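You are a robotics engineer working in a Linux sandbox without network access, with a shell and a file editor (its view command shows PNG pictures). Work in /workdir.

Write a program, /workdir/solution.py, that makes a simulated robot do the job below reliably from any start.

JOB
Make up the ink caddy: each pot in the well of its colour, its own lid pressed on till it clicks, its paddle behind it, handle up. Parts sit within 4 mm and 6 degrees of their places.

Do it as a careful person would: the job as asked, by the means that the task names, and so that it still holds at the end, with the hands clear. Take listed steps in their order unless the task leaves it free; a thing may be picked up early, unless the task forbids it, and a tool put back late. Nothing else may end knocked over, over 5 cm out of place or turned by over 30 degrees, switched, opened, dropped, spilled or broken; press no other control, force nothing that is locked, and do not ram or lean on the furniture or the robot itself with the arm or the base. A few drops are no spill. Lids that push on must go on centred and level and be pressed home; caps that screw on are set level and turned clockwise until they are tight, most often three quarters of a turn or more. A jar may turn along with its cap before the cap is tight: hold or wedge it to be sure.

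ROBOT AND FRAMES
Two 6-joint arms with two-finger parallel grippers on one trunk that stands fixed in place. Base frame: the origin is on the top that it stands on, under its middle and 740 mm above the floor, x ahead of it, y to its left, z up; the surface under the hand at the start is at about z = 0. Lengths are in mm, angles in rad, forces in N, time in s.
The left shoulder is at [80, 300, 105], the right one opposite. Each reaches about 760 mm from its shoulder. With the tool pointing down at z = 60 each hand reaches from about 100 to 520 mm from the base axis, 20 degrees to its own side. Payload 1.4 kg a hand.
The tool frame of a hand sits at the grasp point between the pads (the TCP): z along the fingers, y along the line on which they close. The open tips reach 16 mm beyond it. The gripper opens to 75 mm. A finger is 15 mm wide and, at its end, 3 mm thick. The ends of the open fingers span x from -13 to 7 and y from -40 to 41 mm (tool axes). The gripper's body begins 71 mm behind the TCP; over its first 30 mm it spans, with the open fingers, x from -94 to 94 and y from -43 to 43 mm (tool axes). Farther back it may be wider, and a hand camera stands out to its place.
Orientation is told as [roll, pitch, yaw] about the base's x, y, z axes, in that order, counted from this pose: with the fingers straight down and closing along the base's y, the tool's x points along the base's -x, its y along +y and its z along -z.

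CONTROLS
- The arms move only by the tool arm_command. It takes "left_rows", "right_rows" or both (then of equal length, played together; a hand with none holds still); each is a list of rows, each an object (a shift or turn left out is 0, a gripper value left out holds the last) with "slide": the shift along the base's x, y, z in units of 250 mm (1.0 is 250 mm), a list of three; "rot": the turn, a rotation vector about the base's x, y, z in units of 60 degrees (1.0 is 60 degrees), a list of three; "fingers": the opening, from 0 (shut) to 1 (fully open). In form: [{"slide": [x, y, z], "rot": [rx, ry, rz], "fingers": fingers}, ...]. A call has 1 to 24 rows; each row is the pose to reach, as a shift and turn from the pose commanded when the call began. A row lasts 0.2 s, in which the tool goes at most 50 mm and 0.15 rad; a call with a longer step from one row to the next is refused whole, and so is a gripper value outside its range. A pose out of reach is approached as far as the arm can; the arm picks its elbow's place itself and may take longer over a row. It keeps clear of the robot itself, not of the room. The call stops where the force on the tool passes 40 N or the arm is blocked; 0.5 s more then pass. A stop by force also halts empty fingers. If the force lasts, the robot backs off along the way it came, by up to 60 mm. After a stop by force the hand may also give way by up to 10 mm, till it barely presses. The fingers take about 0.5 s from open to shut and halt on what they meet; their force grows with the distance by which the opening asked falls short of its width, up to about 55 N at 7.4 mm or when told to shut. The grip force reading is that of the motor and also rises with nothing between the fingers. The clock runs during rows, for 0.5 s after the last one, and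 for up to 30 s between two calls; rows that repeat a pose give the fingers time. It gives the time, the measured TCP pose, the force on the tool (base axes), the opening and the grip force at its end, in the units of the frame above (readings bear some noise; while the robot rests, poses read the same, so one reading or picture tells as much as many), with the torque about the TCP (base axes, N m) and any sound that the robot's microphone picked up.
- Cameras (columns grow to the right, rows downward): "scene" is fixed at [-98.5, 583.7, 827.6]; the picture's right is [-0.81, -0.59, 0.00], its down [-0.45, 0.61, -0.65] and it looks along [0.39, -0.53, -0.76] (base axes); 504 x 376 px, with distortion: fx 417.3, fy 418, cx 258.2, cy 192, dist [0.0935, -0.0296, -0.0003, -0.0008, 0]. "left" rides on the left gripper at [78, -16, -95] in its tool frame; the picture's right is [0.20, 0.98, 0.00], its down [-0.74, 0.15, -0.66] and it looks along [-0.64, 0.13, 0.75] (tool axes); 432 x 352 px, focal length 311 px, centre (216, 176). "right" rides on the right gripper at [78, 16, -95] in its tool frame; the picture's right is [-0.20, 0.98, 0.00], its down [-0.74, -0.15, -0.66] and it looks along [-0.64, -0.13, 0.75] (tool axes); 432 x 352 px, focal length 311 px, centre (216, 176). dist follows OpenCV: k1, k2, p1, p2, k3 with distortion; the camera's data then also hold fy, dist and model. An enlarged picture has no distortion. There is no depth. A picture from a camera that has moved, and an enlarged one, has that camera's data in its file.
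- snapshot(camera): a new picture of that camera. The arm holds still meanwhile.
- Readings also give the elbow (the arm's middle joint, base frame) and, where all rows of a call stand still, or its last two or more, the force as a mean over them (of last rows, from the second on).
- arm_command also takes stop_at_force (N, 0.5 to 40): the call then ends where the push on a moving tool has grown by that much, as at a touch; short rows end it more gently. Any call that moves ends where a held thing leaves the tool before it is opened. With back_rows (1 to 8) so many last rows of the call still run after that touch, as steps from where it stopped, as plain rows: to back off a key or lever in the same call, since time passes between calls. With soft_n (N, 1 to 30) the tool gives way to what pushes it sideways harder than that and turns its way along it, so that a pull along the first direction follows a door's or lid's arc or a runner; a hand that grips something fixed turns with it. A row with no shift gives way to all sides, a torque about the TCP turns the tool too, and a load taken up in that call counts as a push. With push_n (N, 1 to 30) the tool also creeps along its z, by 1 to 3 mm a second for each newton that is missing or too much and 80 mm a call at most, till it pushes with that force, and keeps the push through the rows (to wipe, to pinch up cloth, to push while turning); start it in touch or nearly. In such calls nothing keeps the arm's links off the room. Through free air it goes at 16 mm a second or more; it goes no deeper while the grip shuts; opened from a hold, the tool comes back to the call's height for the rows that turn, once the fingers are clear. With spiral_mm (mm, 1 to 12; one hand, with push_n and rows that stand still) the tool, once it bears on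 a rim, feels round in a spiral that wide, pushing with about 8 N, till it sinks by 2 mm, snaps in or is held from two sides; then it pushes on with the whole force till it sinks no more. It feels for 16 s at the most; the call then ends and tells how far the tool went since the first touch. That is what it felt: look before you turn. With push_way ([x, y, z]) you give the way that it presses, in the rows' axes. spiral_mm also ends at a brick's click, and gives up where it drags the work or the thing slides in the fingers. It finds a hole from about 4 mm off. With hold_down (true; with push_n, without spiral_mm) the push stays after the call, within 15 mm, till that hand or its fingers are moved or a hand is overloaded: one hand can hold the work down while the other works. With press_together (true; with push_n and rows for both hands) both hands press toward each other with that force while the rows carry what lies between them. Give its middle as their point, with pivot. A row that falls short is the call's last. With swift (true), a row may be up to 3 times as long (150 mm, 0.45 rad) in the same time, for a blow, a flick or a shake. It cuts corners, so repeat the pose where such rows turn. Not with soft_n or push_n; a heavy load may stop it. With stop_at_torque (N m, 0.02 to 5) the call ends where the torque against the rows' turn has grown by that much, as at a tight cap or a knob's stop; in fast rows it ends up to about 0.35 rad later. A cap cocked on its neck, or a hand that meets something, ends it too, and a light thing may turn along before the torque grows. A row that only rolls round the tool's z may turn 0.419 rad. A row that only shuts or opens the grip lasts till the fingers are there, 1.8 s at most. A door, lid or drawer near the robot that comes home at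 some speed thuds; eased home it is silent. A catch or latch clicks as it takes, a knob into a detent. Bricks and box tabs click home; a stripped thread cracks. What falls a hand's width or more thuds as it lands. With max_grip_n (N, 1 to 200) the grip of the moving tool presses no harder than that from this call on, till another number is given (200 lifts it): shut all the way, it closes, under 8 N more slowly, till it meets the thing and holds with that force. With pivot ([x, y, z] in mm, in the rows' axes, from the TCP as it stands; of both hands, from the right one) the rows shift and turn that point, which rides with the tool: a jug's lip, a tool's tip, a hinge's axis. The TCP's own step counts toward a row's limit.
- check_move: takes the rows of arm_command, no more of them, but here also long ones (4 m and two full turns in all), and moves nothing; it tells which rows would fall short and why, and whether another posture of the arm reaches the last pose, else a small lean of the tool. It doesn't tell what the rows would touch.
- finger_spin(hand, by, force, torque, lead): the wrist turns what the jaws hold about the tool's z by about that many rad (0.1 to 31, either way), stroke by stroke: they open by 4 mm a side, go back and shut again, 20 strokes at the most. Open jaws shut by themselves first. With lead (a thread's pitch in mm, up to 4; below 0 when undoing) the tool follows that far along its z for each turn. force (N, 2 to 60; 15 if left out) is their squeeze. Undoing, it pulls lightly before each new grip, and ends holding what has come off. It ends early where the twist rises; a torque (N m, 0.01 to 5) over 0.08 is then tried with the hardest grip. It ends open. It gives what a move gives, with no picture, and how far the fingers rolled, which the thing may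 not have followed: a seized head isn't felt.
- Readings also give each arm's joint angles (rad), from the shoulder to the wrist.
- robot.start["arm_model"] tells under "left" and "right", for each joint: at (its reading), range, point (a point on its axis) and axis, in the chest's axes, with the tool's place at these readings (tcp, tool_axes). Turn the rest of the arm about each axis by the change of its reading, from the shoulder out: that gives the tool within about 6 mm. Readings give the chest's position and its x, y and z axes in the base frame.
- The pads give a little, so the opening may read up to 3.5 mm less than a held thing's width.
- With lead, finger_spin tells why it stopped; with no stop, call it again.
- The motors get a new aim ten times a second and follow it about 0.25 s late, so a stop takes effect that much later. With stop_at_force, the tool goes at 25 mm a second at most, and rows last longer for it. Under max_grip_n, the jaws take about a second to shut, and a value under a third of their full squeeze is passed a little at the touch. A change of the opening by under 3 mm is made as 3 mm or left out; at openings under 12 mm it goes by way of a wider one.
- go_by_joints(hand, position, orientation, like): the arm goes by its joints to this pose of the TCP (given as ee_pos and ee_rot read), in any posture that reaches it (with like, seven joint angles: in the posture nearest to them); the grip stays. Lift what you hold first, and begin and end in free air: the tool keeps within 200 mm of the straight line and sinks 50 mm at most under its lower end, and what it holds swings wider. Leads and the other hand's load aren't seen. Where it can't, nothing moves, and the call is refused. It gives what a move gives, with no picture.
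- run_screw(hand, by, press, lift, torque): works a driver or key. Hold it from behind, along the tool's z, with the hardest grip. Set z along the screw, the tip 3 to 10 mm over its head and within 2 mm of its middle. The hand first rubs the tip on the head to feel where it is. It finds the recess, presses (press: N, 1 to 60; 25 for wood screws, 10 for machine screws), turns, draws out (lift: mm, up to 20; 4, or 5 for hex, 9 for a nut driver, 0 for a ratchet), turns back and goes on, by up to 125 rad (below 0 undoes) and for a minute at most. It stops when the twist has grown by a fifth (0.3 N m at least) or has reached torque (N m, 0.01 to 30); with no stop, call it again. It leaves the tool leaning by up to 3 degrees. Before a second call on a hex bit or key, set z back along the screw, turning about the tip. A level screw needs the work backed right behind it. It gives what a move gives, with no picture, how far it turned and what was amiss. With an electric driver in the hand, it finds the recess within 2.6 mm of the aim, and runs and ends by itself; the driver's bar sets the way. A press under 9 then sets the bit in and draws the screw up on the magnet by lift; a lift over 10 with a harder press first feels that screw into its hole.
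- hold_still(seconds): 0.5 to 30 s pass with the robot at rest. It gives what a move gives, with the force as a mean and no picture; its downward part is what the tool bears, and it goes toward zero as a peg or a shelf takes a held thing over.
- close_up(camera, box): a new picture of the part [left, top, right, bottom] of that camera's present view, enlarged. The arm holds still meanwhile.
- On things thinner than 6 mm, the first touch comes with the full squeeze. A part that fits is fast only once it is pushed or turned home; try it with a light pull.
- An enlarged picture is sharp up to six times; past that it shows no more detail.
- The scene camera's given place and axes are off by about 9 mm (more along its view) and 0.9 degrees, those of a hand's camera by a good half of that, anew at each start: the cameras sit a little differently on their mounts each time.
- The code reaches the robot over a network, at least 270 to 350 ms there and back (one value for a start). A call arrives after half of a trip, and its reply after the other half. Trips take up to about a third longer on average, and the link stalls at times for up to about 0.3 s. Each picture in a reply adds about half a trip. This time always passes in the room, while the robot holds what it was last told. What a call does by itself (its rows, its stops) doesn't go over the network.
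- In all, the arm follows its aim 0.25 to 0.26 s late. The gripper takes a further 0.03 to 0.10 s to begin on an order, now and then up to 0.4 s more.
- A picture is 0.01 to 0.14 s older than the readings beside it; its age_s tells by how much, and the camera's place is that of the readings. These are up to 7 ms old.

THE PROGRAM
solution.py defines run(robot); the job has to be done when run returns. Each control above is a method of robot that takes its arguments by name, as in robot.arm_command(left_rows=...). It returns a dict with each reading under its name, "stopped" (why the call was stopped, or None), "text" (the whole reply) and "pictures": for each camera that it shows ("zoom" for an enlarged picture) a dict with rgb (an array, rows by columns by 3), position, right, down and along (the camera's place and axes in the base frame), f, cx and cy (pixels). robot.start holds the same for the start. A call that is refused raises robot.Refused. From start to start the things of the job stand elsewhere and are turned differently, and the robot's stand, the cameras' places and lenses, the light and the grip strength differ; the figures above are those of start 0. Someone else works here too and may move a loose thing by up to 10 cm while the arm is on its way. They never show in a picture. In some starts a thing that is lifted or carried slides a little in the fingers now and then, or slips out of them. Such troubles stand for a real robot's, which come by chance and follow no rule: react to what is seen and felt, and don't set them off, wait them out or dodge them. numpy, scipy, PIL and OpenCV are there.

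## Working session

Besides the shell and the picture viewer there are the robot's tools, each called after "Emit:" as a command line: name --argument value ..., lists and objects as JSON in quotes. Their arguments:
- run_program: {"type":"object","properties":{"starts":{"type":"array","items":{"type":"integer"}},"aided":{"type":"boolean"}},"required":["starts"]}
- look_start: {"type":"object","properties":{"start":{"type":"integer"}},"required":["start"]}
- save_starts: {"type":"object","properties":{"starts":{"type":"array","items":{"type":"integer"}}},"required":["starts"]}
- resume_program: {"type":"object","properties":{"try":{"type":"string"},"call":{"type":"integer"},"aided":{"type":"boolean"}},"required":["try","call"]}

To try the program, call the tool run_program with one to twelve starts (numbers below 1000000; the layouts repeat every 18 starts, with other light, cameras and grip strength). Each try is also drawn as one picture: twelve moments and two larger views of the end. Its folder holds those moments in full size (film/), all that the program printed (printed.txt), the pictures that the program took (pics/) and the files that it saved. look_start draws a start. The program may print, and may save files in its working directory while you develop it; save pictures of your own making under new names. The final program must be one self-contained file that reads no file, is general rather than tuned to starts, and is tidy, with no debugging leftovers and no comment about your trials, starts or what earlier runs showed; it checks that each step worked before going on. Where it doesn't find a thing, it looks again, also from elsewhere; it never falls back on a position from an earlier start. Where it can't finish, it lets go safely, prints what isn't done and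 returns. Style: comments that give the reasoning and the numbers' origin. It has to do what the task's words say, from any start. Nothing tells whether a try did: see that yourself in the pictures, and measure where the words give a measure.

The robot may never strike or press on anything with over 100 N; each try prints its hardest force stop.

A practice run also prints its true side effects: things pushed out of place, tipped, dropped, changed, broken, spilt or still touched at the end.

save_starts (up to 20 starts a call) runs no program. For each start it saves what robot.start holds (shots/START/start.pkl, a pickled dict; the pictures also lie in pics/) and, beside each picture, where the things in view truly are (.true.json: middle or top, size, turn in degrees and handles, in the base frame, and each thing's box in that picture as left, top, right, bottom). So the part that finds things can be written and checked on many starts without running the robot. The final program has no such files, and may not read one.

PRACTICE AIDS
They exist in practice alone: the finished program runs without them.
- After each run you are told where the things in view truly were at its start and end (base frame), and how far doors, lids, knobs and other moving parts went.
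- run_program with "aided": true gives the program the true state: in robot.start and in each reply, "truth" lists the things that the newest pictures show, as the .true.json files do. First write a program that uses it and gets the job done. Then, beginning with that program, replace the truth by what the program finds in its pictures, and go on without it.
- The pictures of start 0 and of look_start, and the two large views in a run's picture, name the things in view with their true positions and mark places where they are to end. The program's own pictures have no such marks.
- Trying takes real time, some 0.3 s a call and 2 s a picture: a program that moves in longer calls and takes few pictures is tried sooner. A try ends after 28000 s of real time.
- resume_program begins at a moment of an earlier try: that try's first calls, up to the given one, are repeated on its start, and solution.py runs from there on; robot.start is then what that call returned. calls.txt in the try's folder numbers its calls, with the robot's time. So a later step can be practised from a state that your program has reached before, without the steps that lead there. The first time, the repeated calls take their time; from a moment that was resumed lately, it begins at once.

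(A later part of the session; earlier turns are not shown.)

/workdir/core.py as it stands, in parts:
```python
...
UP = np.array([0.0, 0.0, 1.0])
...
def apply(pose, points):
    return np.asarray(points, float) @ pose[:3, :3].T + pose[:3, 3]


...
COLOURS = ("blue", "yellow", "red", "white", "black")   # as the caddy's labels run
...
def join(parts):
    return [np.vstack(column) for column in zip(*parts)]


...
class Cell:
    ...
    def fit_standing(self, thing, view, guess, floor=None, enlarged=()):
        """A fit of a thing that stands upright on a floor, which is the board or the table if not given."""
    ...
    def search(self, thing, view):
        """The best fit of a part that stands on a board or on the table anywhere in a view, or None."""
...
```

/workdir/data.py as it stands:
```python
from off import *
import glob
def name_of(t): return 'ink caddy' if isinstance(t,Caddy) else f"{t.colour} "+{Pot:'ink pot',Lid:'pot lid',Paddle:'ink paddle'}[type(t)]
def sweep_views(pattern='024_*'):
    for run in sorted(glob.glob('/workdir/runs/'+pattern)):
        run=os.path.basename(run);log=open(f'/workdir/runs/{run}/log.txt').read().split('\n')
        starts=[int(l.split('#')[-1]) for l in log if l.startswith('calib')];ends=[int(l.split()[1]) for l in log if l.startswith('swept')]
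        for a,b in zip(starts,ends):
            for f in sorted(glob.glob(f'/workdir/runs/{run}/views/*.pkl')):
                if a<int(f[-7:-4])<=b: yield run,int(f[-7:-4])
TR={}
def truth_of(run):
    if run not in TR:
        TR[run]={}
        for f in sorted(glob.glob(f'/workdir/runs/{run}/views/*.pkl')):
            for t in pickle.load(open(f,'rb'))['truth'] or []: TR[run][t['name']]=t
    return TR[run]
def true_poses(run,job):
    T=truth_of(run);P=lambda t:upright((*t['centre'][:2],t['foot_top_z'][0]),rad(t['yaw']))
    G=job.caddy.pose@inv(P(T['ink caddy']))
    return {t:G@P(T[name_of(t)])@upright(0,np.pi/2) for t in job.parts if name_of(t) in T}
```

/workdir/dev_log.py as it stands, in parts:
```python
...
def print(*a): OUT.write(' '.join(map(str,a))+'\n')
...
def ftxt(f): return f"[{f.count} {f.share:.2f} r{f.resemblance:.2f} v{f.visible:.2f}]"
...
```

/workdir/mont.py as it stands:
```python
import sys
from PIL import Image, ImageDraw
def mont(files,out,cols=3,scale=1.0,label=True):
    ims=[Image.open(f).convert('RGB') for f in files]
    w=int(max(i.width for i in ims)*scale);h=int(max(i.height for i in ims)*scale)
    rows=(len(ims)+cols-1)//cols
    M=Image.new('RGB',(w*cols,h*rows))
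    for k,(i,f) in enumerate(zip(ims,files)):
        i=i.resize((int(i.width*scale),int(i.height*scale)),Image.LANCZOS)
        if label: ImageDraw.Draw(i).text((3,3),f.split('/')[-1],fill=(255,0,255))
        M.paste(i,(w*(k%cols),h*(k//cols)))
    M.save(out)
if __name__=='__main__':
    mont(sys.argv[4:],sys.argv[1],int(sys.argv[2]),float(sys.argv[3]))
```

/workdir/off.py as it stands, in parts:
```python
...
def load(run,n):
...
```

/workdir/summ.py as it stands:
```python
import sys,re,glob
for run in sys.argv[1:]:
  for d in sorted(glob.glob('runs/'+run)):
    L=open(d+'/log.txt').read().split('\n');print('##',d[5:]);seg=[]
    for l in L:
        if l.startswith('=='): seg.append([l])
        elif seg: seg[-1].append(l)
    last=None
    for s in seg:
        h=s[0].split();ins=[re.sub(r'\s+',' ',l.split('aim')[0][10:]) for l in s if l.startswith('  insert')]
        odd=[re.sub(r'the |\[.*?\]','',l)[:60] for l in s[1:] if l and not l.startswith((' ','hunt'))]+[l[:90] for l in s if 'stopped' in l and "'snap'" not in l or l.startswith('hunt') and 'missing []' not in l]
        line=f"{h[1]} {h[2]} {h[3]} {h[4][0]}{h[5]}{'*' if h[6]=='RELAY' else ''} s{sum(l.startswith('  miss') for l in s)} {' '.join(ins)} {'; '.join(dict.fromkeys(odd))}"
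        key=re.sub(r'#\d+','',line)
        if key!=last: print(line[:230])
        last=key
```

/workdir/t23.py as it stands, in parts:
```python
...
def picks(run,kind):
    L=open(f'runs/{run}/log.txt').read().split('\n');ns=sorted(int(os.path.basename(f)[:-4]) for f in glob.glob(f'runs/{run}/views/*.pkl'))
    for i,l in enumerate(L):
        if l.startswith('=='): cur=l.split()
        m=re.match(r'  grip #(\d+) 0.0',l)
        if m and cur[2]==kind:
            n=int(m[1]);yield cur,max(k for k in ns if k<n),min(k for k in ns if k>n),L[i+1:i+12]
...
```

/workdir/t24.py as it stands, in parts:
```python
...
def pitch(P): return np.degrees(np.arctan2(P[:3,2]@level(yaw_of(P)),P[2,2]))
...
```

Emit:
run_program --starts '[7,4,11,15,17,10]'

```text
start 7: the program ran to its end; ended at 1423 s after 656 calls; force stops 0; side effects: none; picture: runs/029_start7/film.png
truly, at the start (base frame, mm): ink caddy middle [366.0, -37.0, 25.0], turned -95.0 degrees; blue ink pot middle [403.0, 308.0, 35.0], turned -104.0 degrees; blue ink paddle middle [385.0, -435.0, 59.0], turned -91.0 degrees; yellow ink pot middle [298.0, 381.0, 35.0], turned -104.0 degrees; yellow ink paddle middle [387.0, -297.0, 59.0], turned -91.0 degrees; red ink pot middle [407.0, 384.0, 35.0], turned -104.0 degrees; red ink paddle middle [385.0, -389.0, 59.0], turned -91.0 degrees; white ink pot middle [370.0, 239.0, 35.0], turned -104.0 degrees; white ink paddle middle [384.0, -481.0, 59.0], turned -91.0 degrees; black ink pot middle [268.0, 309.0, 35.0], turned -85.0 degrees; black ink paddle middle [386.0, -343.0, 59.0], turned -91.0 degrees; blue pot lid middle [303.0, -466.0, 16.0], turned -91.0 degrees; yellow pot lid middle [305.0, -310.0, 16.0], turned -91.0 degrees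; red pot lid middle [225.0, -347.0, 16.0], turned -91.0 degrees; white pot lid middle [304.0, -388.0, 16.0], turned -91.0 degrees; black pot lid middle [223.0, -427.0, 16.0], turned -91.0 degrees
truly, at the end (base frame, mm): ink caddy middle [366.0, -37.0, 25.0], turned -95.0 degrees; blue ink pot middle [361.0, 93.0, 40.0], turned 172.0 degrees; blue ink paddle middle [423.0, 87.0, 64.0], turned -95.0 degrees; yellow ink pot middle [355.0, 28.0, 40.0], turned 157.0 degrees; yellow ink paddle middle [421.0, 22.0, 64.0], turned -95.0 degrees; red ink pot middle [350.0, -36.0, 40.0], turned 104.0 degrees; red ink paddle middle [413.0, -40.0, 64.0], turned -94.0 degrees; white ink pot middle [345.0, -99.0, 40.0], turned 174.0 degrees; white ink paddle middle [407.0, -105.0, 64.0], turned -95.0 degrees; black ink pot middle [339.0, -164.0, 40.0], turned 148.0 degrees; black ink paddle middle [404.0, -168.0, 64.0], turned -95.0 degrees; blue pot lid middle [361.0, 93.0, 62.0], turned 68.0 degrees; yellow pot lid middle [355.0, 28.0, 62.0], turned -109.0 degrees; red pot lid middle [350.0, -36.0, 62.0], turned 36.0 degrees; white pot lid middle [345.0, -99.0, 62.0], turned 56.0 degrees; black pot lid middle [339.0, -164.0, 62.0], turned 35.0 degrees

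start 4: the program ran to its end; ended at 1887 s after 900 calls; force stops 0; side effects: none; picture: runs/029_start4/film.png
truly, at the start (base frame, mm): ink caddy middle [372.0, -2.0, 25.0], turned 85.0 degrees; blue ink pot middle [379.0, 324.0, 35.0], turned -114.0 degrees; blue ink paddle middle [396.0, -379.0, 59.0], turned -94.0 degrees; yellow ink pot middle [287.0, 413.0, 35.0], turned -114.0 degrees; yellow ink paddle middle [405.0, -241.0, 59.0], turned -94.0 degrees; red ink pot middle [395.0, 398.0, 35.0], turned -114.0 degrees; red ink paddle middle [398.0, -333.0, 59.0], turned -94.0 degrees; white ink pot middle [334.0, 261.0, 35.0], turned -114.0 degrees; white ink paddle middle [393.0, -424.0, 59.0], turned -94.0 degrees; black ink pot middle [251.0, 331.0, 35.0], turned -114.0 degrees; black ink paddle middle [402.0, -287.0, 59.0], turned -94.0 degrees; blue pot lid middle [313.0, -405.0, 16.0], turned -94.0 degrees; yellow pot lid middle [323.0, -250.0, 16.0], turned -94.0 degrees; red pot lid middle [238.0, -294.0, 16.0], turned -97.0 degrees; white pot lid middle [318.0, -327.0, 16.0], turned -94.0 degrees; black pot lid middle [232.0, -374.0, 16.0], turned 134.0 degrees
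truly, at the end (base frame, mm): ink caddy middle [372.0, -2.0, 25.0], turned 85.0 degrees; blue ink pot middle [374.0, -131.0, 40.0], turned 136.0 degrees; blue ink paddle middle [245.0, -123.0, 5.0], turned -81.0 degrees; yellow ink pot middle [380.0, -68.0, 40.0], turned 129.0 degrees; yellow ink paddle middle [316.0, -62.0, 64.0], turned -95.0 degrees; red ink pot middle [388.0, -2.0, 40.0], turned 156.0 degrees; red ink paddle middle [325.0, 3.0, 64.0], turned -95.0 degrees; white ink pot middle [394.0, 62.0, 40.0], turned 169.0 degrees; white ink paddle middle [331.0, 66.0, 64.0], turned -95.0 degrees; black ink pot middle [398.0, 126.0, 40.0], turned -180.0 degrees; black ink paddle middle [334.0, 131.0, 64.0], turned -95.0 degrees; blue pot lid middle [374.0, -131.0, 62.0], turned 39.0 degrees; yellow pot lid middle [380.0, -68.0, 62.0], turned -106.0 degrees; red pot lid middle [388.0, -2.0, 62.0], turned 4.0 degrees; white pot lid middle [394.0, 62.0, 62.0], turned 76.0 degrees; black pot lid middle [398.0, 126.0, 62.0], turned -77.0 degrees

start 11: the program ran to its end; ended at 1498 s after 722 calls; force stops 0; side effects: none; picture: runs/029_start11/film.png
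truly, at the start (base frame, mm): ink caddy middle [335.0, 105.0, 25.0], turned -88.0 degrees; blue ink pot middle [404.0, 454.0, 35.0], turned -81.0 degrees; blue ink paddle middle [394.0, -289.0, 59.0], turned -91.0 degrees; yellow ink pot middle [279.0, 479.0, 35.0], turned -81.0 degrees; yellow ink paddle middle [395.0, -151.0, 59.0], turned -91.0 degrees; red ink pot middle [389.0, 522.0, 35.0], turned -7.0 degrees; red ink paddle middle [394.0, -243.0, 59.0], turned -91.0 degrees; white ink pot middle [402.0, 378.0, 35.0], turned -81.0 degrees; white ink paddle middle [393.0, -335.0, 59.0], turned -91.0 degrees; black ink pot middle [293.0, 390.0, 35.0], turned -81.0 degrees; black ink paddle middle [395.0, -197.0, 59.0], turned -91.0 degrees; blue pot lid middle [312.0, -320.0, 16.0], turned -91.0 degrees; yellow pot lid middle [314.0, -164.0, 16.0], turned -91.0 degrees; red pot lid middle [233.0, -201.0, 16.0], turned -91.0 degrees; white pot lid middle [313.0, -242.0, 16.0], turned -91.0 degrees; black pot lid middle [232.0, -281.0, 16.0], turned -91.0 degrees
truly, at the end (base frame, mm): ink caddy middle [335.0, 105.0, 25.0], turned -88.0 degrees; blue ink pot middle [315.0, 233.0, 40.0], turned -178.0 degrees; blue ink paddle middle [378.0, 234.0, 64.0], turned -88.0 degrees; yellow ink pot middle [318.0, 169.0, 40.0], turned 166.0 degrees; yellow ink paddle middle [380.0, 170.0, 64.0], turned -88.0 degrees; red ink pot middle [319.0, 105.0, 40.0], turned -125.0 degrees; red ink paddle middle [382.0, 105.0, 64.0], turned -88.0 degrees; white ink pot middle [322.0, 40.0, 40.0], turned -176.0 degrees; white ink paddle middle [386.0, 43.0, 64.0], turned -88.0 degrees; black ink pot middle [324.0, -23.0, 40.0], turned -150.0 degrees; black ink paddle middle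 [385.0, -21.0, 64.0], turned -88.0 degrees; blue pot lid middle [315.0, 233.0, 62.0], turned 89.0 degrees; yellow pot lid middle [318.0, 169.0, 62.0], turned -54.0 degrees; red pot lid middle [319.0, 105.0, 62.0], turned 3.0 degrees; white pot lid middle [322.0, 40.0, 62.0], turned -121.0 degrees; black pot lid middle [324.0, -23.0, 62.0], turned 19.0 degrees

start 15: the program ran to its end; ended at 121 s after 36 calls; force stops 0; side effects: none; picture: runs/029_start15/film.png
truly, at the start (base frame, mm): ink caddy middle [339.0, -48.0, 25.0], turned -95.0 degrees; blue ink pot middle [404.0, 309.0, 35.0], turned -84.0 degrees; blue ink paddle middle [411.0, -416.0, 59.0], turned -90.0 degrees; yellow ink pot middle [280.0, 341.0, 35.0], turned -84.0 degrees; yellow ink paddle middle [411.0, -278.0, 59.0], turned -90.0 degrees; red ink pot middle [381.0, 382.0, 35.0], turned -84.0 degrees; red ink paddle middle [411.0, -370.0, 59.0], turned -90.0 degrees; white ink pot middle [397.0, 233.0, 35.0], turned -84.0 degrees; white ink paddle middle [411.0, -462.0, 59.0], turned -90.0 degrees; black ink pot middle [289.0, 251.0, 35.0], turned -84.0 degrees; black ink paddle middle [411.0, -324.0, 59.0], turned -90.0 degrees; blue pot lid middle [343.0, -456.0, 16.0], turned 80.0 degrees; yellow pot lid middle [330.0, -292.0, 16.0], turned -90.0 degrees; red pot lid middle [250.0, -330.0, 16.0], turned -90.0 degrees; white pot lid middle [330.0, -370.0, 16.0], turned -90.0 degrees; black pot lid middle [251.0, -424.0, 16.0], turned 3.0 degrees
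truly, at the end (base frame, mm): ink caddy middle [244.0, -55.0, 25.0], turned -96.0 degrees; blue ink pot middle [404.0, 309.0, 35.0], turned -84.0 degrees; blue ink paddle middle [411.0, -416.0, 59.0], turned -90.0 degrees; yellow ink pot middle [280.0, 341.0, 35.0], turned -84.0 degrees; yellow ink paddle middle [411.0, -278.0, 59.0], turned -90.0 degrees; red ink pot middle [381.0, 382.0, 35.0], turned -84.0 degrees; red ink paddle middle [411.0, -370.0, 59.0], turned -90.0 degrees; white ink pot middle [397.0, 233.0, 35.0], turned -84.0 degrees; white ink paddle middle [411.0, -462.0, 59.0], turned -90.0 degrees; black ink pot middle [289.0, 251.0, 35.0], turned -84.0 degrees; black ink paddle middle [411.0, -324.0, 59.0], turned -90.0 degrees; blue pot lid middle [343.0, -456.0, 16.0], turned 80.0 degrees; yellow pot lid middle [330.0, -292.0, 16.0], turned -90.0 degrees; red pot lid middle [250.0, -330.0, 16.0], turned -90.0 degrees; white pot lid middle [330.0, -370.0, 16.0], turned -90.0 degrees; black pot lid middle [251.0, -424.0, 16.0], turned 3.0 degrees

start 17: the program ran to its end; ended at 1688 s after 792 calls; force stops 0; side effects: none; picture: runs/029_start17/film.png
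truly, at the start (base frame, mm): ink caddy middle [384.0, -10.0, 25.0], turned -98.0 degrees; blue ink pot middle [400.0, 325.0, 35.0], turned -85.0 degrees; blue ink paddle middle [402.0, -374.0, 59.0], turned -91.0 degrees; yellow ink pot middle [268.0, 373.0, 35.0], turned 84.0 degrees; yellow ink paddle middle [405.0, -236.0, 59.0], turned -91.0 degrees; red ink pot middle [370.0, 389.0, 35.0], turned -89.0 degrees; red ink paddle middle [402.0, -328.0, 59.0], turned -91.0 degrees; white ink pot middle [373.0, 239.0, 35.0], turned -89.0 degrees; white ink paddle middle [401.0, -420.0, 59.0], turned -91.0 degrees; black ink pot middle [267.0, 266.0, 35.0], turned -89.0 degrees; black ink paddle middle [404.0, -282.0, 59.0], turned -91.0 degrees; blue pot lid middle [320.0, -404.0, 16.0], turned -91.0 degrees; yellow pot lid middle [323.0, -248.0, 16.0], turned -91.0 degrees; red pot lid middle [242.0, -284.0, 16.0], turned -91.0 degrees; white pot lid middle [321.0, -326.0, 16.0], turned -91.0 degrees; black pot lid middle [240.0, -364.0, 16.0], turned -91.0 degrees
truly, at the end (base frame, mm): ink caddy middle [384.0, -10.0, 25.0], turned -98.0 degrees; blue ink pot middle [387.0, 118.0, 40.0], turned -179.0 degrees; blue ink paddle middle [448.0, 109.0, 64.0], turned -98.0 degrees; yellow ink pot middle [379.0, 56.0, 40.0], turned -27.0 degrees; yellow ink paddle middle [444.0, 46.0, 64.0], turned -98.0 degrees; red ink pot middle [370.0, -8.0, 40.0], turned 167.0 degrees; red ink paddle middle [431.0, -17.0, 64.0], turned -98.0 degrees; white ink pot middle [360.0, -72.0, 40.0], turned -160.0 degrees; white ink paddle middle [426.0, -81.0, 64.0], turned -98.0 degrees; black ink pot middle [352.0, -136.0, 40.0], turned 158.0 degrees; black ink paddle middle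 [413.0, -142.0, 64.0], turned -98.0 degrees; blue pot lid middle [387.0, 118.0, 62.0], turned -32.0 degrees; yellow pot lid middle [379.0, 56.0, 62.0], turned -114.0 degrees; red pot lid middle [370.0, -8.0, 62.0], turned -3.0 degrees; white pot lid middle [360.0, -72.0, 62.0], turned 51.0 degrees; black pot lid middle [352.0, -136.0, 62.0], turned 28.0 degrees

start 10: the program ran to its end; ended at 1228 s after 602 calls; force stops 0; side effects: none; picture: runs/029_start10/film.png
truly, at the start (base frame, mm): ink caddy middle [344.0, -41.0, 25.0], turned -97.0 degrees; blue ink pot middle [409.0, 295.0, 35.0], turned -99.0 degrees; blue ink paddle middle [396.0, -420.0, 59.0], turned -82.0 degrees; yellow ink pot middle [298.0, 359.0, 35.0], turned -99.0 degrees; yellow ink paddle middle [376.0, -283.0, 59.0], turned -82.0 degrees; red ink pot middle [392.0, 377.0, 35.0], turned -81.0 degrees; red ink paddle middle [389.0, -374.0, 59.0], turned -82.0 degrees; white ink pot middle [382.0, 224.0, 35.0], turned -99.0 degrees; white ink paddle middle [402.0, -465.0, 59.0], turned -82.0 degrees; black ink pot middle [283.0, 270.0, 35.0], turned -99.0 degrees; black ink paddle middle [383.0, -329.0, 59.0], turned -82.0 degrees; blue pot lid middle [333.0, -469.0, 16.0], turned -117.0 degrees; yellow pot lid middle [310.0, -290.0, 16.0], turned -117.0 degrees; red pot lid middle [228.0, -347.0, 16.0], turned 27.0 degrees; white pot lid middle [309.0, -386.0, 16.0], turned -82.0 degrees; black pot lid middle [235.0, -437.0, 16.0], turned -82.0 degrees
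truly, at the end (base frame, mm): ink caddy middle [344.0, -41.0, 25.0], turned -97.0 degrees; blue ink pot middle [346.0, 89.0, 40.0], turned 177.0 degrees; blue ink paddle middle [407.0, 80.0, 64.0], turned -97.0 degrees; yellow ink pot middle [335.0, 23.0, 40.0], turned 163.0 degrees; yellow ink paddle middle [399.0, 17.0, 64.0], turned -97.0 degrees; red ink pot middle [328.0, -39.0, 40.0], turned -176.0 degrees; red ink paddle middle [391.0, -47.0, 64.0], turned -97.0 degrees; white ink pot middle [320.0, -104.0, 40.0], turned 162.0 degrees; white ink paddle middle [383.0, -111.0, 64.0], turned -97.0 degrees; black ink paddle middle [374.0, -174.0, 64.0], turned -97.0 degrees; blue pot lid middle [346.0, 89.0, 62.0], turned -55.0 degrees; yellow pot lid middle [335.0, 23.0, 62.0], turned -69.0 degrees; red pot lid middle [328.0, -39.0, 62.0], turned 58.0 degrees; white pot lid middle [320.0, -104.0, 62.0], turned 44.0 degrees; black pot lid middle [312.0, -167.0, 62.0], turned 13.0 degrees; lid board middle [304.0, -386.0, 19.0], turned -82.0 degrees
```

```bash
cd /workdir; python3 summ.py '029_start4' '029_start17' | cut -c1-200; echo; cat runs/029_start15/log.txt | cut -c1-200
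```

```text
## 029_start4
blue pot #46 l10* s2 64 True [ 1.2 -0.6 1.9]  
blue pot #69 r10 s2 90 True [-0.3 -0.9 0.6]  
yellow pot #95 l10* s0  yellow pot has slipped out of left hand;   #106 stopped stopped in row 6 (left hand): the held thing left the tool; the commanded p;   #106 text ['stopped in row 6 (left hand):
yellow pot #108 l14* s3 129 True [ 0.3 -0. 1.9]  
yellow pot #134 r10 s3 157 True [ 0.3 -1.2 -0.2]  
red pot #162 l18 s3 186 True [ 0.8 0.8 -0.1]  
white pot #191 l10 s4 219 True [ 0.3 0.5 -0.9]  
black pot #224 l10 s4 253 True [-0.7 0.8 -0.1]  
black lid #258 r10* s2 276 True [ 0.2 -0.4 1.6]  
black lid #281 l10 s3 305 True [-0.1 -0.3 0.1]  
white lid #310 r10* s2 330 True [-0.1 0.7 1.8]  
white lid #335 l10 s5 355 False [ 1.5 -0.2 11.2]  375 True [ 0.8 0.5 -0.3]  white lid has met rim of its place
red lid #380 r10 s5 414 True [-0.3 -0.1 -0.7]  
yellow lid #419 r10 s4 448 True [-0.3 0.5 -0.5]  
blue lid #453 r10 s3 479 True [-0.3 0.2 -0.2]  
black paddle #484 r10* s2 505 True [ 1. -1.2 -1.6]  
black paddle #510 l14 s3 539 True [ 1.6 -0.6 -1.1]  
white paddle #544 r26 s2 569 True [ 0.3 -0.8 -0.3]  
red paddle #574 r10 s23 614 False [ 1.4 -0.1 16.7]  627 False [11. -2.2 15.2]  642 False [ 6.2 -0.7 11. ]  660 False [ 8.6 -1.1 13.2]  682 False [ 2.2 -0.5 4. ]  700 False [ 4.9 -0.9 23.4]  726 True [
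red paddle #731 r14 s9 762 False [-0.1 0.4 27.2]  778 False [-0.2 -0.9 30.3]  796 True [ 3. 0.5 -1.1]  red paddle has met rim of its place
yellow paddle #801 r10 s3 824 True [ 0. -0.9 -0.2]  
blue paddle #829 r10 s0  blue paddle isn't seen in right hand; Traceback (most recent call last):; SystemError: call cap; END 900
## 029_start17
black pot #54 l10* s3 77 True [ 0.1 -0.3 -3.2]  
black pot #82 r10 s4 117 True [ 0.3 -1.1 -1.1]  
white pot #122 l18 s5 164 True [0.1 0.2 1.5]  
red pot #170 l10 s3 195 True [-0. -0. -0.2]  
yellow pot #200 l10 s3 219 True [ 0.5 0.7 -0.6]  
blue pot #224 l10 s5 258 True [ 0.5 -0. -0.4]  
blue lid #263 r10* s0  right hand was held up on its way to 
blue lid #283 r26 s5 328 True [ 1.4 0.5 -0.9]  
yellow lid #333 r14 s5 377 True [ 0. 0.6 -0.6]  
red lid #382 r10 s3 409 True [-0.6 -0.4 0.3]  
white lid #414 r10 s3 441 True [-0.4 -0.5 1.3]  
black lid #446 r10 s3 469 True [-0.2 0.2 -0. ]  
blue paddle #474 r26* s3 504 True [ 2.6 0.9 -0.9]  
blue paddle #509 l26 s4 546 True [ 3.3 -1.5 -0.7]  
yellow paddle #551 r26* s4 586 True [ 1.1 0.2 -0.7]  
yellow paddle #591 l26 s9 628 False [-2.3 0.4 32.7]  657 True [-0. 0.5 0.5]  yellow paddle has met rim of its place
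red paddle #662 r26 s3 691 True [ 1.1 -0.9 -2.1]  
white paddle #696 r18 s5 740 True [-0.4 -0.8 2.1]  
black paddle #745 r10 s4 780 True [ 2.3 0.2 -1.9]  caddy is made up; END 792

the left camera doesn't find the caddy
not done: blue pot, yellow pot, red pot, white pot, black pot, blue lid, yellow lid, red lid, white lid, black lid, blue paddle, yellow paddle, red paddle, white paddle, black paddle
END 36
```

```bash
cd /workdir && ls runs/029_start15/ov runs/029_start15/views | tr '\n' ' '; python3 mont.py pics/m.png 5 0.36 runs/029_start15/ov/*.jpg
```

```text
runs/029_start15/ov: 005.jpg 019.jpg 027.jpg 033.jpg 035.jpg  runs/029_start15/views: 005.pkl 007.pkl 009.pkl 011.pkl 013.pkl 015.pkl 017.pkl 019.pkl 021.pkl 023.pkl 025.pkl 027.pkl 029.pkl 031.pkl 033.pkl 035.pkl 
```

View /workdir/pics/m.png

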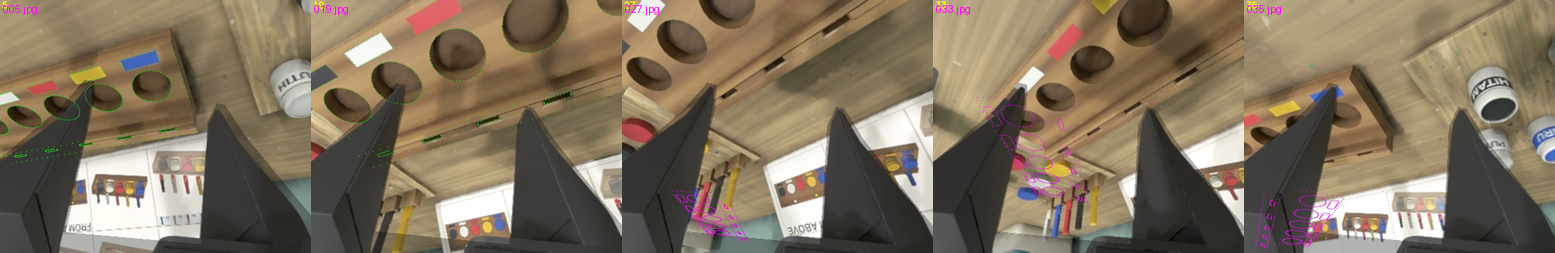

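```bash
cd /workdir && grep -h -A1 "free #" runs/029_*/log.txt | grep free | cut -c1-150 | head -40; grep -A32 "== red paddle #574" runs/029_start4/log.txt | cut -c1-150; grep -A12 "== blue paddle #829" runs/029_start4/log.txt | cut -c1-150
```

```text
  free #431 [1.] row 5.9 ['[ 404.8 -415.8   43.6] tilt [-0.3 -0.3] yaw 6.2']
  free #460 [1.] row 5.9 ['[411.8  20.   55.7] tilt [-0.2 -0.1] yaw -7.9']
  free #489 [1.] row 8.1 ['[ 384.7 -279.1   45.6] tilt [ 0.1 -0.2] yaw 8.8']
  free #519 [1.] row 8.1 ['[ 399.  -369.4   44.8] tilt [ 0.2 -0.2] yaw 8.0']
  free #547 [1.] row 8.1 ['[ 412.2 -461.5   47.2] tilt [0. 0.] yaw 7.9']
  free #575 [0.6] row 8.1 ['[ 397.8 -324.9   44.3] tilt [-0.  -0.1] yaw 8.2']
  free #462 [1.] row -1.2 ['[ 405.  -283.8   44.8] tilt [0.2 0. ] yaw -1.5']
  free #493 [1.] row -1.2 ['[404.7 -15.7  58. ] tilt [-0.  -0.2] yaw 2.0']
  free #521 [1.] row -0.9 ['[ 407.3 -146.    44. ] tilt [0.2 0. ] yaw -1.2']
  free #555 [1.] row -0.9 ['[405.8 -15.5  57.5] tilt [-0.3 -0.2] yaw 1.8']
  free #590 [1.] row -0.9 ['[ 404.8 -238.    46.2] tilt [ 0.4 -0.2] yaw -0.0']
  free #626 [1.] row -0.9 ['[403.5 -15.7  55.9] tilt [-0.6  0. ] yaw 2.0']
  free #659 [1.] row -0.9 ['[ 402.8 -327.8   46.6] tilt [-0.1 -0.6] yaw -1.2']
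  free #690 [0.9] row -0.9 ['[ 411.3 -193.1   44.3] tilt [ 0.4 -0.3] yaw -0.7']
  free #482 [1.] row -3.5 ['[ 381.4 -364.    45.1] tilt [-0.2 -0.1] yaw -2.2']
  free #518 [1.] row -3.5 ['[422.8  -6.5  60.9] tilt [ 0.3 -0.3] yaw -8.3']
  free #560 [1.] row -1.5 ['[ 389.3 -229.3   46.4] tilt [ 0.3 -0.4] yaw 0.8']
  free #602 [1.] row -1.5 ['[422.2  -7.7  60.4] tilt [-0.6 -0.5] yaw -8.5']
  free #673 [1.] row -1.5 ['[ 397.5 -321.7   44.4] tilt [-0.  -0.5] yaw -2.0']
  free #704 [1.] row -1.5 ['[ 388.  -410.7   46.8] tilt [0.1 0. ] yaw -2.1']
  free #755 [1.] row -1.5 ['[ 395.4 -276.9   45. ] tilt [0.3 0.1] yaw -1.5']
  free #493 [1.] row -3.6 ['[ 411.1 -286.8   43.9] tilt [ 0.1 -0.2] yaw -2.7']
  free #521 [1.] row -3.6 ['[334.1   4.4  58.5] tilt [-0.3 -0.3] yaw -5.9']
  free #555 [1.] row -5.2 ['[ 395.8 -419.8   42.3] tilt [-0.   0.1] yaw -4.1']
  free #584 [0.3] row -5.2 ['[ 404.8 -328.4   45. ] tilt [0.2 0.2] yaw -3.9']
  free #740 [1.] row -5.2 ['[ 323.1 -121.7   59.1] tilt [ 0.3 -0.1] yaw -5.3']
  free #809 [1.] row -5.2 ['[ 416.9 -239.3   47.3] tilt [ 0.5 -0.3] yaw -5.1']
  free #841 [1.] row -5.2 ['[ 440.2 -379.8   43.2] tilt [ 0.4 -0. ] yaw -5.0']
  free #439 [1.] row -3.3 ['[ 394.  -425.5   44.8] tilt [-0.2 -0.6] yaw -1.0']
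  free #471 [1.] row -3.3 ['[437.6  30.6  56.8] tilt [-0.2 -0.2] yaw -4.8']
  free #507 [1.] row -4.2 ['[ 393.6 -290.2   47.4] tilt [ 0.1 -0.8] yaw 0.2']
  free #539 [1.] row -4.2 ['[ 394.2 -380.5   46.2] tilt [ 0.1 -0.3] yaw -4.1']
  free #580 [1.] row -4.2 ['[ 394.6 -472.5   43.7] tilt [ 0.2 -0.1] yaw -4.1']
  free #627 [0.9] row -4.2 ['[ 397.6 -336.1   46.1] tilt [-0.1 -0.4] yaw -4.4']
== red paddle #574 right 10 direct [336.    4.6  14.9]
  grip #582 0.0 -> 13.7 10.7 at [ 400.4 -328.8   79.4]
  free #584 [0.3] row -5.2 ['[ 404.8 -328.4   45. ] tilt [0.2 0.2] yaw -3.9']
  held #587 [ 8.1 -0.3 12.4] F [-1.9 -0.4 28.1] lean 12.0 yaw -4.0
the right hand was held up on its way to [ 400. -329.   79.]
  load #591 [69 0.78 r0.48 v0.49] in hand [ 5.7 -0.7 72.7] [ 371.6 -327.1   81.9] tilt [ 0.2 -3.6] yaw -5.5
  miss [-37.6   5.5  72. ] 
  settle #596 [-0.1 -0.   1. ]
  load #598 [61 0.69 r0.56 v0.49] in hand [ 6.3 -0.6 71.8] [ 408.3 -332.4   50.6] tilt [ 0.3 -1.9] yaw -5.2
  miss [-0.8  0.1 40.8] 
  settle #603 [-0.5 -1.   0.9]
  load #605 [60 0.67 r0.57 v0.49] in hand [ 6.3 -0.6 71.9] [ 408.7 -333.5   49.6] tilt [-0.1 -1.9] yaw -5.3
  miss [-0.5 -1.  39.8] 
  settle #609 [-0.3 -0.3  0.3]
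  load #611 [56 0.62 r0.57 v0.50] in hand [ 6.  -0.6 72.5] [ 409.2 -332.9   48.6] tilt [ 0.1 -1.6] yaw -5.2
  miss [ 0.1 -0.3 38.8] 
  insert #614 False [ 1.4 -0.1 16.7] aim [  1.4  -0.3 -28.8] F [-1.1  0.6 19.6]
  load #618 [63 0.70 r0.54 v0.50] in hand [ 6.9 -0.7 72.3] [ 363.3 -328.5   81.9] tilt [-0.  -0.8] yaw -5.2
  miss [-45.9   4.   72. ] 
  settle #622 [-0.3 -0.5  0.3]
  load #624 [68 0.74 r0.57 v0.51] in hand [ 7.1 -0.5 73.9] [ 409.  -332.9   47.6] tilt [-0.  -0.7] yaw -5.3
  miss [-0.1 -0.4 37.7] 
  insert #627 False [11.  -2.2 15.2] aim [ -6.3   1.6 -27.1] F [ 1.2  1.4 17.1]
  load #631 [70 0.64 r0.46 v0.61] in hand [14.9 -0.7 75.5] [ 357.6 -328.2   79.3] tilt [-0.5 -0.9] yaw -5.1
  miss [-51.6   4.3  69.4] 
  settle #637 [-0.4 -0.4  0.9]
  load #639 [64 0.59 r0.50 v0.61] in hand [14.7 -0.6 75.7] [ 410.4 -333.    49.6] tilt [-0.1 -0.5] yaw -5.5
  miss [ 1.3 -0.5 39.8] 
  insert #642 False [ 6.2 -0.7 11. ] aim [ -1.7   0.5 -24. ] F [ 2.1  0.5 15.9]
  load #646 [61 0.54 r0.48 v0.63] in hand [18.1 -0.7 75.3] [ 362.4 -328.1   81.3] tilt [-0.  -0.7] yaw -5.3
  miss [-46.7   4.5  71.5] 
  settle #651 [-0.3 -0.1 -1.3]
  load #653 [67 0.61 r0.51 v0.61] in hand [23.1 -0.5 75.1] [ 402.3 -331.8   47. ] tilt [ 0.6 10.3] yaw -5.4
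== blue paddle #829 right 10 direct [ 321.7 -121.7   14.3]
  settle #837 [0.5 0.6 2. ]
  grip #839 0.0 -> 12.3 11.0 at [ 437.7 -380.3   80.2]
  free #841 [1.] row -5.2 ['[ 440.2 -379.8   43.2] tilt [ 0.4 -0. ] yaw -5.0']
  grip #842 0.0 -> 11.8 53.4 at [ 439.2 -380.5  118.2]
the blue paddle isn't seen in the right hand
the blue paddle isn't seen in the right hand
the blue paddle isn't seen in the right hand
  grip #856 23.6 -> 23.5 0.0 at [ 277.5 -118.2   75.1]
  locate #859 blue paddle False [17 0.27 r0.26 v1.00] 
  locate #861 blue paddle False [14 0.22 r0.15 v1.00] 
  locate #863 blue paddle False [20 0.31 r0.37 v1.00] 
  locate #865 blue paddle False [7 0.11 r0.19 v1.00] 
```

```bash
cd /workdir && python3 mont.py pics/m.png 4 0.45 $(ls runs/029_start4/ov/*.jpg | awk -F'[/.]' '$4>576 && $4<626' | head -8) $(ls runs/029_start4/ov/*.jpg | awk -F'[/.]' '$4>831' | head -4)
```

```text
(no output)
```

View /workdir/pics/m.png

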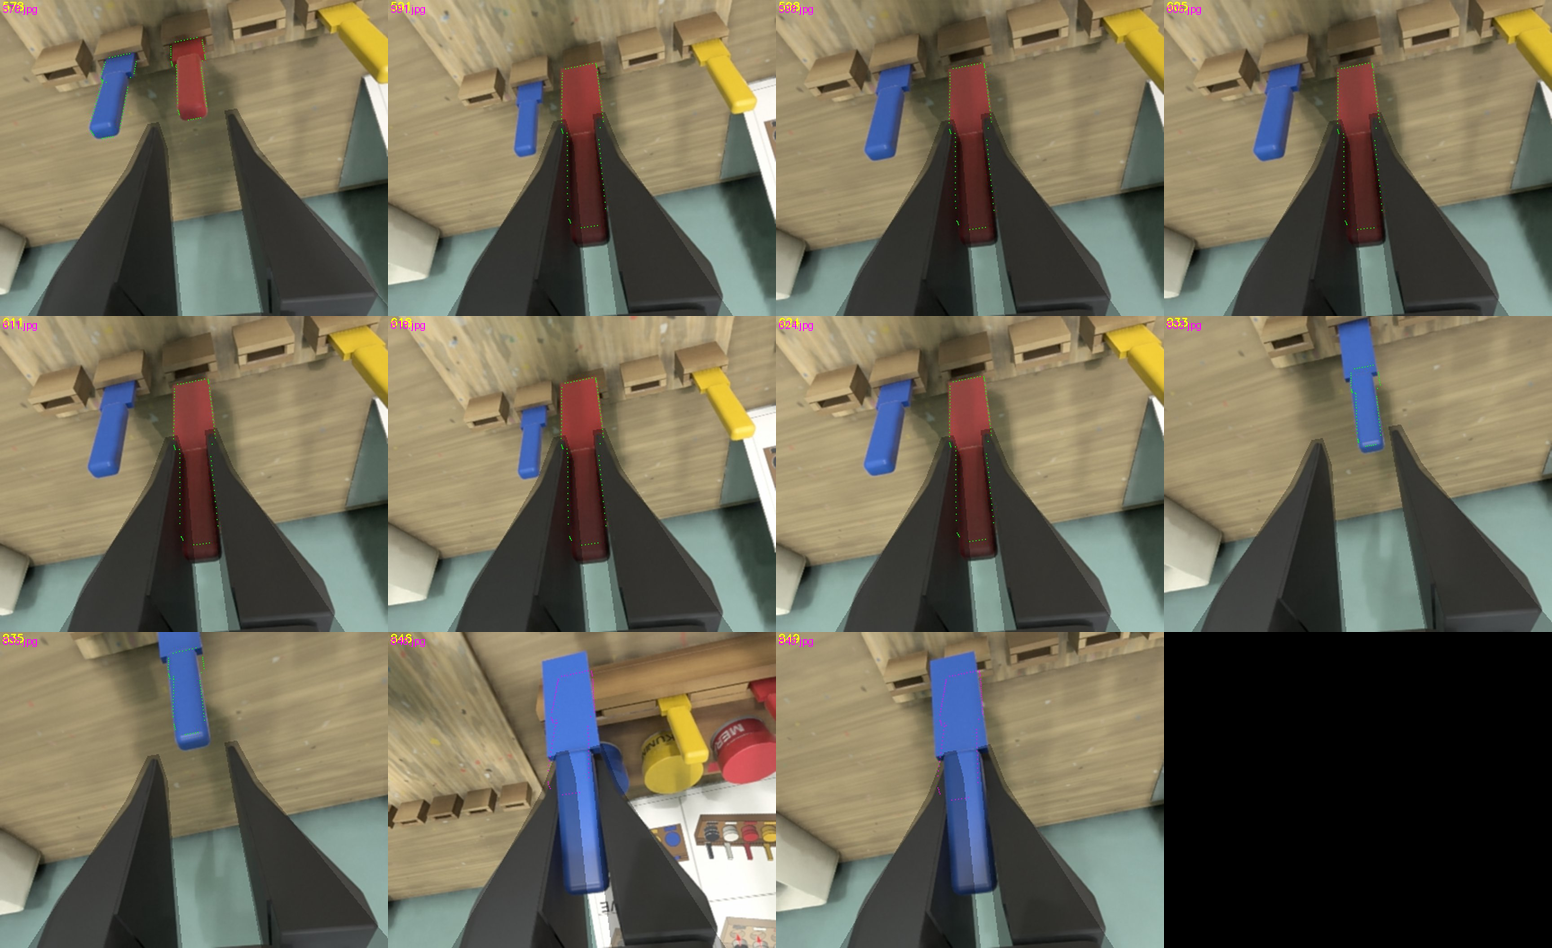

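```bash
cd /workdir && cat > t27.py <<'EOF'
from t23 import *
import json
def truth(n):
    out={}
    for f in glob.glob(f'/workdir/shots/{n%18}/pics/*.true.json'):
        for t in json.load(open(f))['things']: out[t['name']]=t
    return out
def views(run): return sorted(int(os.path.basename(f)[:-4]) for f in glob.glob(f'runs/{run}/views/*.pkl'))
def state_of(run,n): return pickle.load(open(f'runs/{run}/views/{n:03d}.pkl','rb'))
if __name__=='__main__':
  for run in sys.argv[1:]:
    T=truth(int(run.split('start')[1]));last=None
    for n in views(run):
        S=state_of(run,n);row=[]
        for c,t in zip(COLOURS,S['things'][11:]):
            if t['local'] is None or t['carrier']: row.append('      -      ');continue
            e=apply(t['local'],29*UP)[:2]-T[c+' ink paddle']['centre'][:2]
            row.append(f'{e[0]:6.1f} {e[1]:5.1f} ')
        if row!=last and any('.' in r for r in row): print(n,'|'.join(row))
        last=row
EOF
python3 t27.py 029_start4 029_start7
```

```text
44    9.3   0.1 |   6.8  -0.7 |   5.8   0.8 |      -      |   8.3  -0.1 
46    9.3   0.1 |   6.8  -0.7 |  11.4  -0.5 |      -      |   8.9   0.2 
49    9.6   0.4 |   6.8  -0.7 |  10.0  -0.1 |   9.8  -0.1 |   9.9   0.2 
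98    9.6   0.4 |  12.2   1.1 |  10.0  -0.1 |   9.8  -0.1 |   9.9   0.2 
423    9.6   0.4 |  12.2   1.1 |   9.9   0.1 |   9.8  -0.1 |   9.9   0.2 
486    9.6   0.4 |  12.3  -0.8 |   9.9   0.1 |   9.8  -0.1 |   9.9   0.2 
488   10.3  -1.1 |   9.8  -1.0 |  10.2  -0.3 |  10.0  -1.6 |   9.0  -1.1 
493   10.0  -0.2 |  10.1  -0.4 |  10.9  -0.7 |  10.0  -1.6 |      -      
549    6.4   3.1 |  10.1  -0.4 |  10.9  -0.7 |   6.1   2.6 |      -      
555    6.4   3.1 |  10.1  -0.4 |  10.9  -0.7 |      -      |      -      
578    8.5   0.7 |   8.5  -0.3 |   9.2  -0.7 |      -      |      -      
584   10.3   1.8 |   8.5  -0.3 |      -      |      -      |      -      
733   10.3   1.8 |  15.2   1.0 |      -      |      -      |      -      
740   10.3   1.8 |  16.9  -0.1 |      -      |      -      |      -      
805   10.3   1.8 |  15.3  -0.9 |      -      |      -      |      -      
809   10.3   1.8 |      -      |      -      |      -      |      -      
833   65.0  -8.4 |      -      |      -      |      -      |      -      
835   51.2  -5.6 |      -      |      -      |      -      |      -      
859 -119.5 260.3 |      -      |      -      |      -      |      -      
46       -      |   8.6   7.0 |  11.1   8.3 |      -      |   6.7   9.2 
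48       -      |   8.8   7.0 |  11.1   8.3 |      -      |   7.8   9.2 
50   14.4   6.9 |  12.3   7.1 |  14.2   7.3 |      -      |   8.9  10.1 
52   14.4   6.9 |  14.3   7.2 |  14.2   7.3 |      -      |  16.0   6.7 
55   14.4   6.9 |  11.7   5.4 |  11.8   6.9 |  12.8   6.4 |  11.5   6.1 
110   14.4   6.9 |  16.3   6.1 |  11.8   6.9 |  12.8   6.4 |  11.5   6.1 
255   15.7   6.1 |  16.3   6.1 |  11.8   6.9 |  12.8   6.4 |  11.5   6.1 
317   15.7   6.1 |  12.5  10.1 |  11.8   6.9 |  12.8   6.4 |  11.5   6.1 
319   15.7   6.1 |  12.5  10.1 |  11.8   6.9 |  12.8   6.4 |  10.0   4.4 
346   15.7   6.1 |  12.5  10.1 |  19.8   8.7 |  12.8   6.4 |  14.8   9.3 
432   15.7   6.1 |  17.5   5.4 |  19.8   8.7 |  12.8   6.4 |  14.8   9.3 
434   14.7   6.0 |  17.5   5.4 |  16.2   7.5 |   6.9   8.1 |  14.8   9.3 
439       -      |  17.5   5.4 |  16.2   7.5 |   6.9   8.1 |  14.8   9.3 
501       -      |   8.0   6.8 |  18.0   3.6 |   6.9   8.1 |   8.6   8.7 
507       -      |      -      |  17.8   2.6 |   6.9   8.1 |   8.6   8.7 
534       -      |      -      |  19.3   4.9 |  10.2   7.3 |   8.1   4.7 
539       -      |      -      |      -      |  12.1   8.2 |   8.1   4.7 
575       -      |      -      |      -      |   8.4   7.4 |   8.1   4.7 
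580       -      |      -      |      -      |      -      |   8.1   4.7 
623       -      |      -      |      -      |      -      |  10.6   5.0 
```

```bash
cd /workdir && cat > t28.py <<'EOF'
from t27 import *
from t24 import pitch
for run in sorted(glob.glob('runs/'+sys.argv[1])):
    run=run[5:];ns=views(run);T=truth(int(run.split('start')[1]))
    for cur,a,b,L in picks(run,'paddle'):
        out=''
        for n in [k for k in ns if int(cur[3][1:])<k<=a]:
            job,arm,v=load(run,n);th=job.paddles[COLOURS.index(cur[1])]
            if th.floor>10: break
            f=job.fit_standing(th,v,th.pose,th.floor);s=job.search(th,v)
            e=lambda f:(apply(f.pose,29*UP)[:2]-T[cur[1]+' ink paddle']['centre'][:2])[0]
            out+=f' | {n} {ftxt(f)[:-7]}] {e(f):.0f} p{pitch(f.pose):.0f} '+(f'S {s.count} {e(s):.0f}' if s else 'S -')
        if out: print(run[9:],cur[1][:3],cur[5],out)
EOF
python3 t28.py '029_*'
```

```text
10 blu 26  | 425 [62 0.97 r1.00] 8 p-2 S 62 8 | 427 [57 0.89 r1.00] 9 p-2 S 61 9
10 blu 26  | 425 [62 0.97 r1.00] 8 p-2 S 62 8 | 427 [57 0.89 r1.00] 9 p-2 S 61 9 | 431 [17 0.27 r0.08] -1 p-4 S -
10 yel 26  | 483 [62 0.86 r1.00] 9 p-2 S 65 9 | 485 [59 0.97 r1.00] 10 p-3 S 59 10
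10 yel 26  | 483 [62 0.86 r1.00] 9 p-2 S 65 9 | 485 [59 0.97 r1.00] 10 p-3 S 59 10 | 489 [25 0.37 r0.16] 13 p2 S -
10 red 18  | 513 [53 0.78 r1.00] 9 p-2 S 57 10 | 515 [57 0.79 r1.00] 6 p1 S 55 7
10 red 18  | 513 [53 0.78 r1.00] 9 p-2 S 57 10 | 515 [57 0.79 r1.00] 6 p1 S 55 7 | 519 [20 0.24 r0.17] 4 p-1 S -
10 whi 10  | 541 [59 0.87 r0.99] 9 p-2 S 62 9 | 543 [63 0.88 r1.00] 11 p-2 S 63 10
10 whi 10  | 541 [59 0.87 r0.99] 9 p-2 S 62 9 | 543 [63 0.88 r1.00] 11 p-2 S 63 10 | 547 [25 0.28 r0.14] 7 p-5 S -
10 bla 10  | 569 [55 0.81 r0.72] 10 p-2 S 54 11 | 571 [50 0.69 r0.37] 11 p6 S -
10 bla 10  | 569 [55 0.81 r0.72] 10 p-2 S 54 11 | 571 [50 0.69 r0.37] 11 p6 S - | 575 [30 0.33 r0.12] 5 p-4 S -
11 blu 18  | 456 [59 0.92 r1.00] 10 p-2 S 57 10 | 458 [55 0.86 r1.00] 11 p-2 S 58 12
11 blu 18  | 456 [59 0.92 r1.00] 10 p-2 S 57 10 | 458 [55 0.86 r1.00] 11 p-2 S 58 12 | 462 [19 0.25 r0.17] 16 p4 S -
11 yel 18  | 515 [61 0.95 r1.00] 13 p-2 S 62 13 | 517 [62 0.97 r1.00] 14 p-3 S 62 14
11 yel 18  | 515 [61 0.95 r1.00] 13 p-2 S 62 13 | 517 [62 0.97 r1.00] 14 p-3 S 62 14 | 521 [23 0.27 r0.08] 4 p-4 S -
11 red 18  | 584 [59 0.87 r1.00] 11 p-2 S 60 11 | 586 [57 0.84 r1.00] 11 p-3 S 56 11
11 red 18  | 584 [59 0.87 r1.00] 11 p-2 S 60 11 | 586 [57 0.84 r1.00] 11 p-3 S 56 11 | 590 [25 0.29 r0.09] 5 p-4 S -
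11 whi 26  | 653 [46 0.72 r0.85] 12 p-4 S 50 12 | 655 [58 0.91 r0.78] 13 p-6 S 62 11
11 whi 26  | 653 [46 0.72 r0.85] 12 p-4 S 50 12 | 655 [58 0.91 r0.78] 13 p-6 S 62 11 | 659 [18 0.26 r0.56] 9 p-0 S -
11 bla 18  | 684 [53 0.83 r0.97] 12 p-2 S 55 12 | 686 [47 0.73 r0.78] 12 p6 S 50 12
11 bla 18  | 684 [53 0.83 r0.97] 12 p-2 S 55 12 | 686 [47 0.73 r0.78] 12 p6 S 50 12 | 690 [27 0.36 r0.00] 19 p2 S -
17 blu 26  | 476 [54 0.84 r1.00] -18 p-3 S 53 -18 | 478 [53 0.83 r1.00] -17 p-4 S 56 -17
17 blu 26  | 476 [54 0.84 r1.00] -18 p-3 S 53 -18 | 478 [53 0.83 r1.00] -17 p-4 S 56 -17 | 482 [21 0.30 r0.13] -23 p-3 S -
17 yel 26  | 554 [58 0.85 r1.00] -16 p-3 S 61 -16 | 556 [56 0.88 r1.00] -15 p-3 S 57 -16
17 yel 26  | 554 [58 0.85 r1.00] -16 p-3 S 61 -16 | 556 [56 0.88 r1.00] -15 p-3 S 57 -16 | 560 [21 0.31 r0.12] -24 p-4 S -
17 red 26  | 665 [42 0.66 r1.00] -9 p2 S 45 -18 | 667 [42 0.71 r1.00] -13 p-3 S 39 -14
17 red 26  | 665 [42 0.66 r1.00] -9 p2 S 45 -18 | 667 [42 0.71 r1.00] -13 p-3 S 39 -14 | 673 [32 0.46 r0.17] -7 p-2 S -
17 whi 18  | 698 [60 0.94 r1.00] -16 p3 S 61 -16 | 700 [62 0.97 r1.00] -15 p3 S 62 -15
17 whi 18  | 698 [60 0.94 r1.00] -16 p3 S 61 -16 | 700 [62 0.97 r1.00] -15 p3 S 62 -15 | 704 [22 0.27 r0.26] -14 p-2 S -
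17 bla 10  | 747 [52 0.81 r0.73] -13 p-1 S 48 -13 | 749 [47 0.73 r0.56] -14 p7 S -
17 bla 10  | 747 [52 0.81 r0.73] -13 p-1 S 48 -13 | 749 [47 0.73 r0.56] -14 p7 S - | 755 [43 0.54 r0.27] -6 p-5 S -
4 bla 10  | 486 [50 0.78 r0.39] 9 p5 S - | 488 [53 0.83 r0.27] 10 p-2 S -
4 bla 10  | 486 [50 0.78 r0.39] 9 p5 S - | 488 [53 0.83 r0.27] 10 p-2 S - | 493 [27 0.32 r0.07] 4 p-0 S -
4 whi 26  | 547 [60 0.94 r1.00] 6 p-2 S 62 6 | 549 [55 0.98 r1.00] 7 p-3 S 54 7
4 whi 26  | 547 [60 0.94 r1.00] 6 p-2 S 62 6 | 549 [55 0.98 r1.00] 7 p-3 S 54 7 | 555 [17 0.28 r0.21] -2 p-0 S -
4 red 10  | 576 [46 0.72 r0.88] 9 p-3 S 44 9 | 578 [50 0.78 r1.00] 10 p-3 S 51 10
4 yel 10  | 803 [58 0.91 r0.94] 16 p-5 S 51 15 | 805 [58 0.91 r0.90] 17 p-5 S 58 17
4 yel 10  | 803 [58 0.91 r0.94] 16 p-5 S 51 15 | 805 [58 0.91 r0.90] 17 p-5 S 58 17 | 809 [15 0.18 r0.08] 9 p-1 S -
4 blu 10  | 831 [22 0.34 r0.33] 11 p4 S 37 64 | 833 [27 0.42 r0.75] 67 p1 S 34 51 | 835 [35 0.55 r1.00] 44 p-1 S 39 44
4 blu 10  | 831 [22 0.34 r0.33] 11 p4 S 37 64 | 833 [27 0.42 r0.75] 67 p1 S 34 51 | 835 [35 0.55 r1.00] 44 p-1 S 39 44 | 841 [23 0.29 r0.31] 40 p0 S -
7 blu 26  | 432 [39 0.61 r0.75] 15 p-3 S 44 7 | 434 [40 0.69 r1.00] 9 p-4 S 41 9
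7 blu 26  | 432 [39 0.61 r0.75] 15 p-3 S 44 7 | 434 [40 0.69 r1.00] 9 p-4 S 41 9 | 439 [22 0.33 r0.17] 13 p-0 S -
7 yel 30  | 499 [32 0.44 r0.48] 22 p-3 S 45 8 | 501 [45 0.70 r1.00] 9 p-5 S 46 6
7 yel 30  | 499 [32 0.44 r0.48] 22 p-3 S 45 8 | 501 [45 0.70 r1.00] 9 p-5 S 46 6 | 507 [16 0.27 r0.40] 13 p3 S -
7 red 18  | 532 [34 0.53 r0.70] 20 p-1 S 42 5 | 534 [27 0.42 r0.75] 17 p-3 S 48 10
7 red 18  | 532 [34 0.53 r0.70] 20 p-1 S 42 5 | 534 [27 0.42 r0.75] 17 p-3 S 48 10 | 539 [15 0.19 r0.13] 7 p-1 S -
7 whi 10  | 573 [59 0.92 r1.00] 9 p-2 S 61 9 | 575 [59 0.92 r1.00] 11 p-2 S 57 11
7 whi 10  | 573 [59 0.92 r1.00] 9 p-2 S 61 9 | 575 [59 0.92 r1.00] 11 p-2 S 57 11 | 580 [19 0.25 r0.17] 10 p1 S -
7 bla 10  | 621 [36 0.56 r0.65] 11 p-3 S - | 623 [39 0.61 r0.60] 12 p-3 S -
7 bla 10  | 621 [36 0.56 r0.65] 11 p-3 S - | 623 [39 0.61 r0.60] 12 p-3 S - | 627 [20 0.24 r0.08] 5 p-2 S -
```

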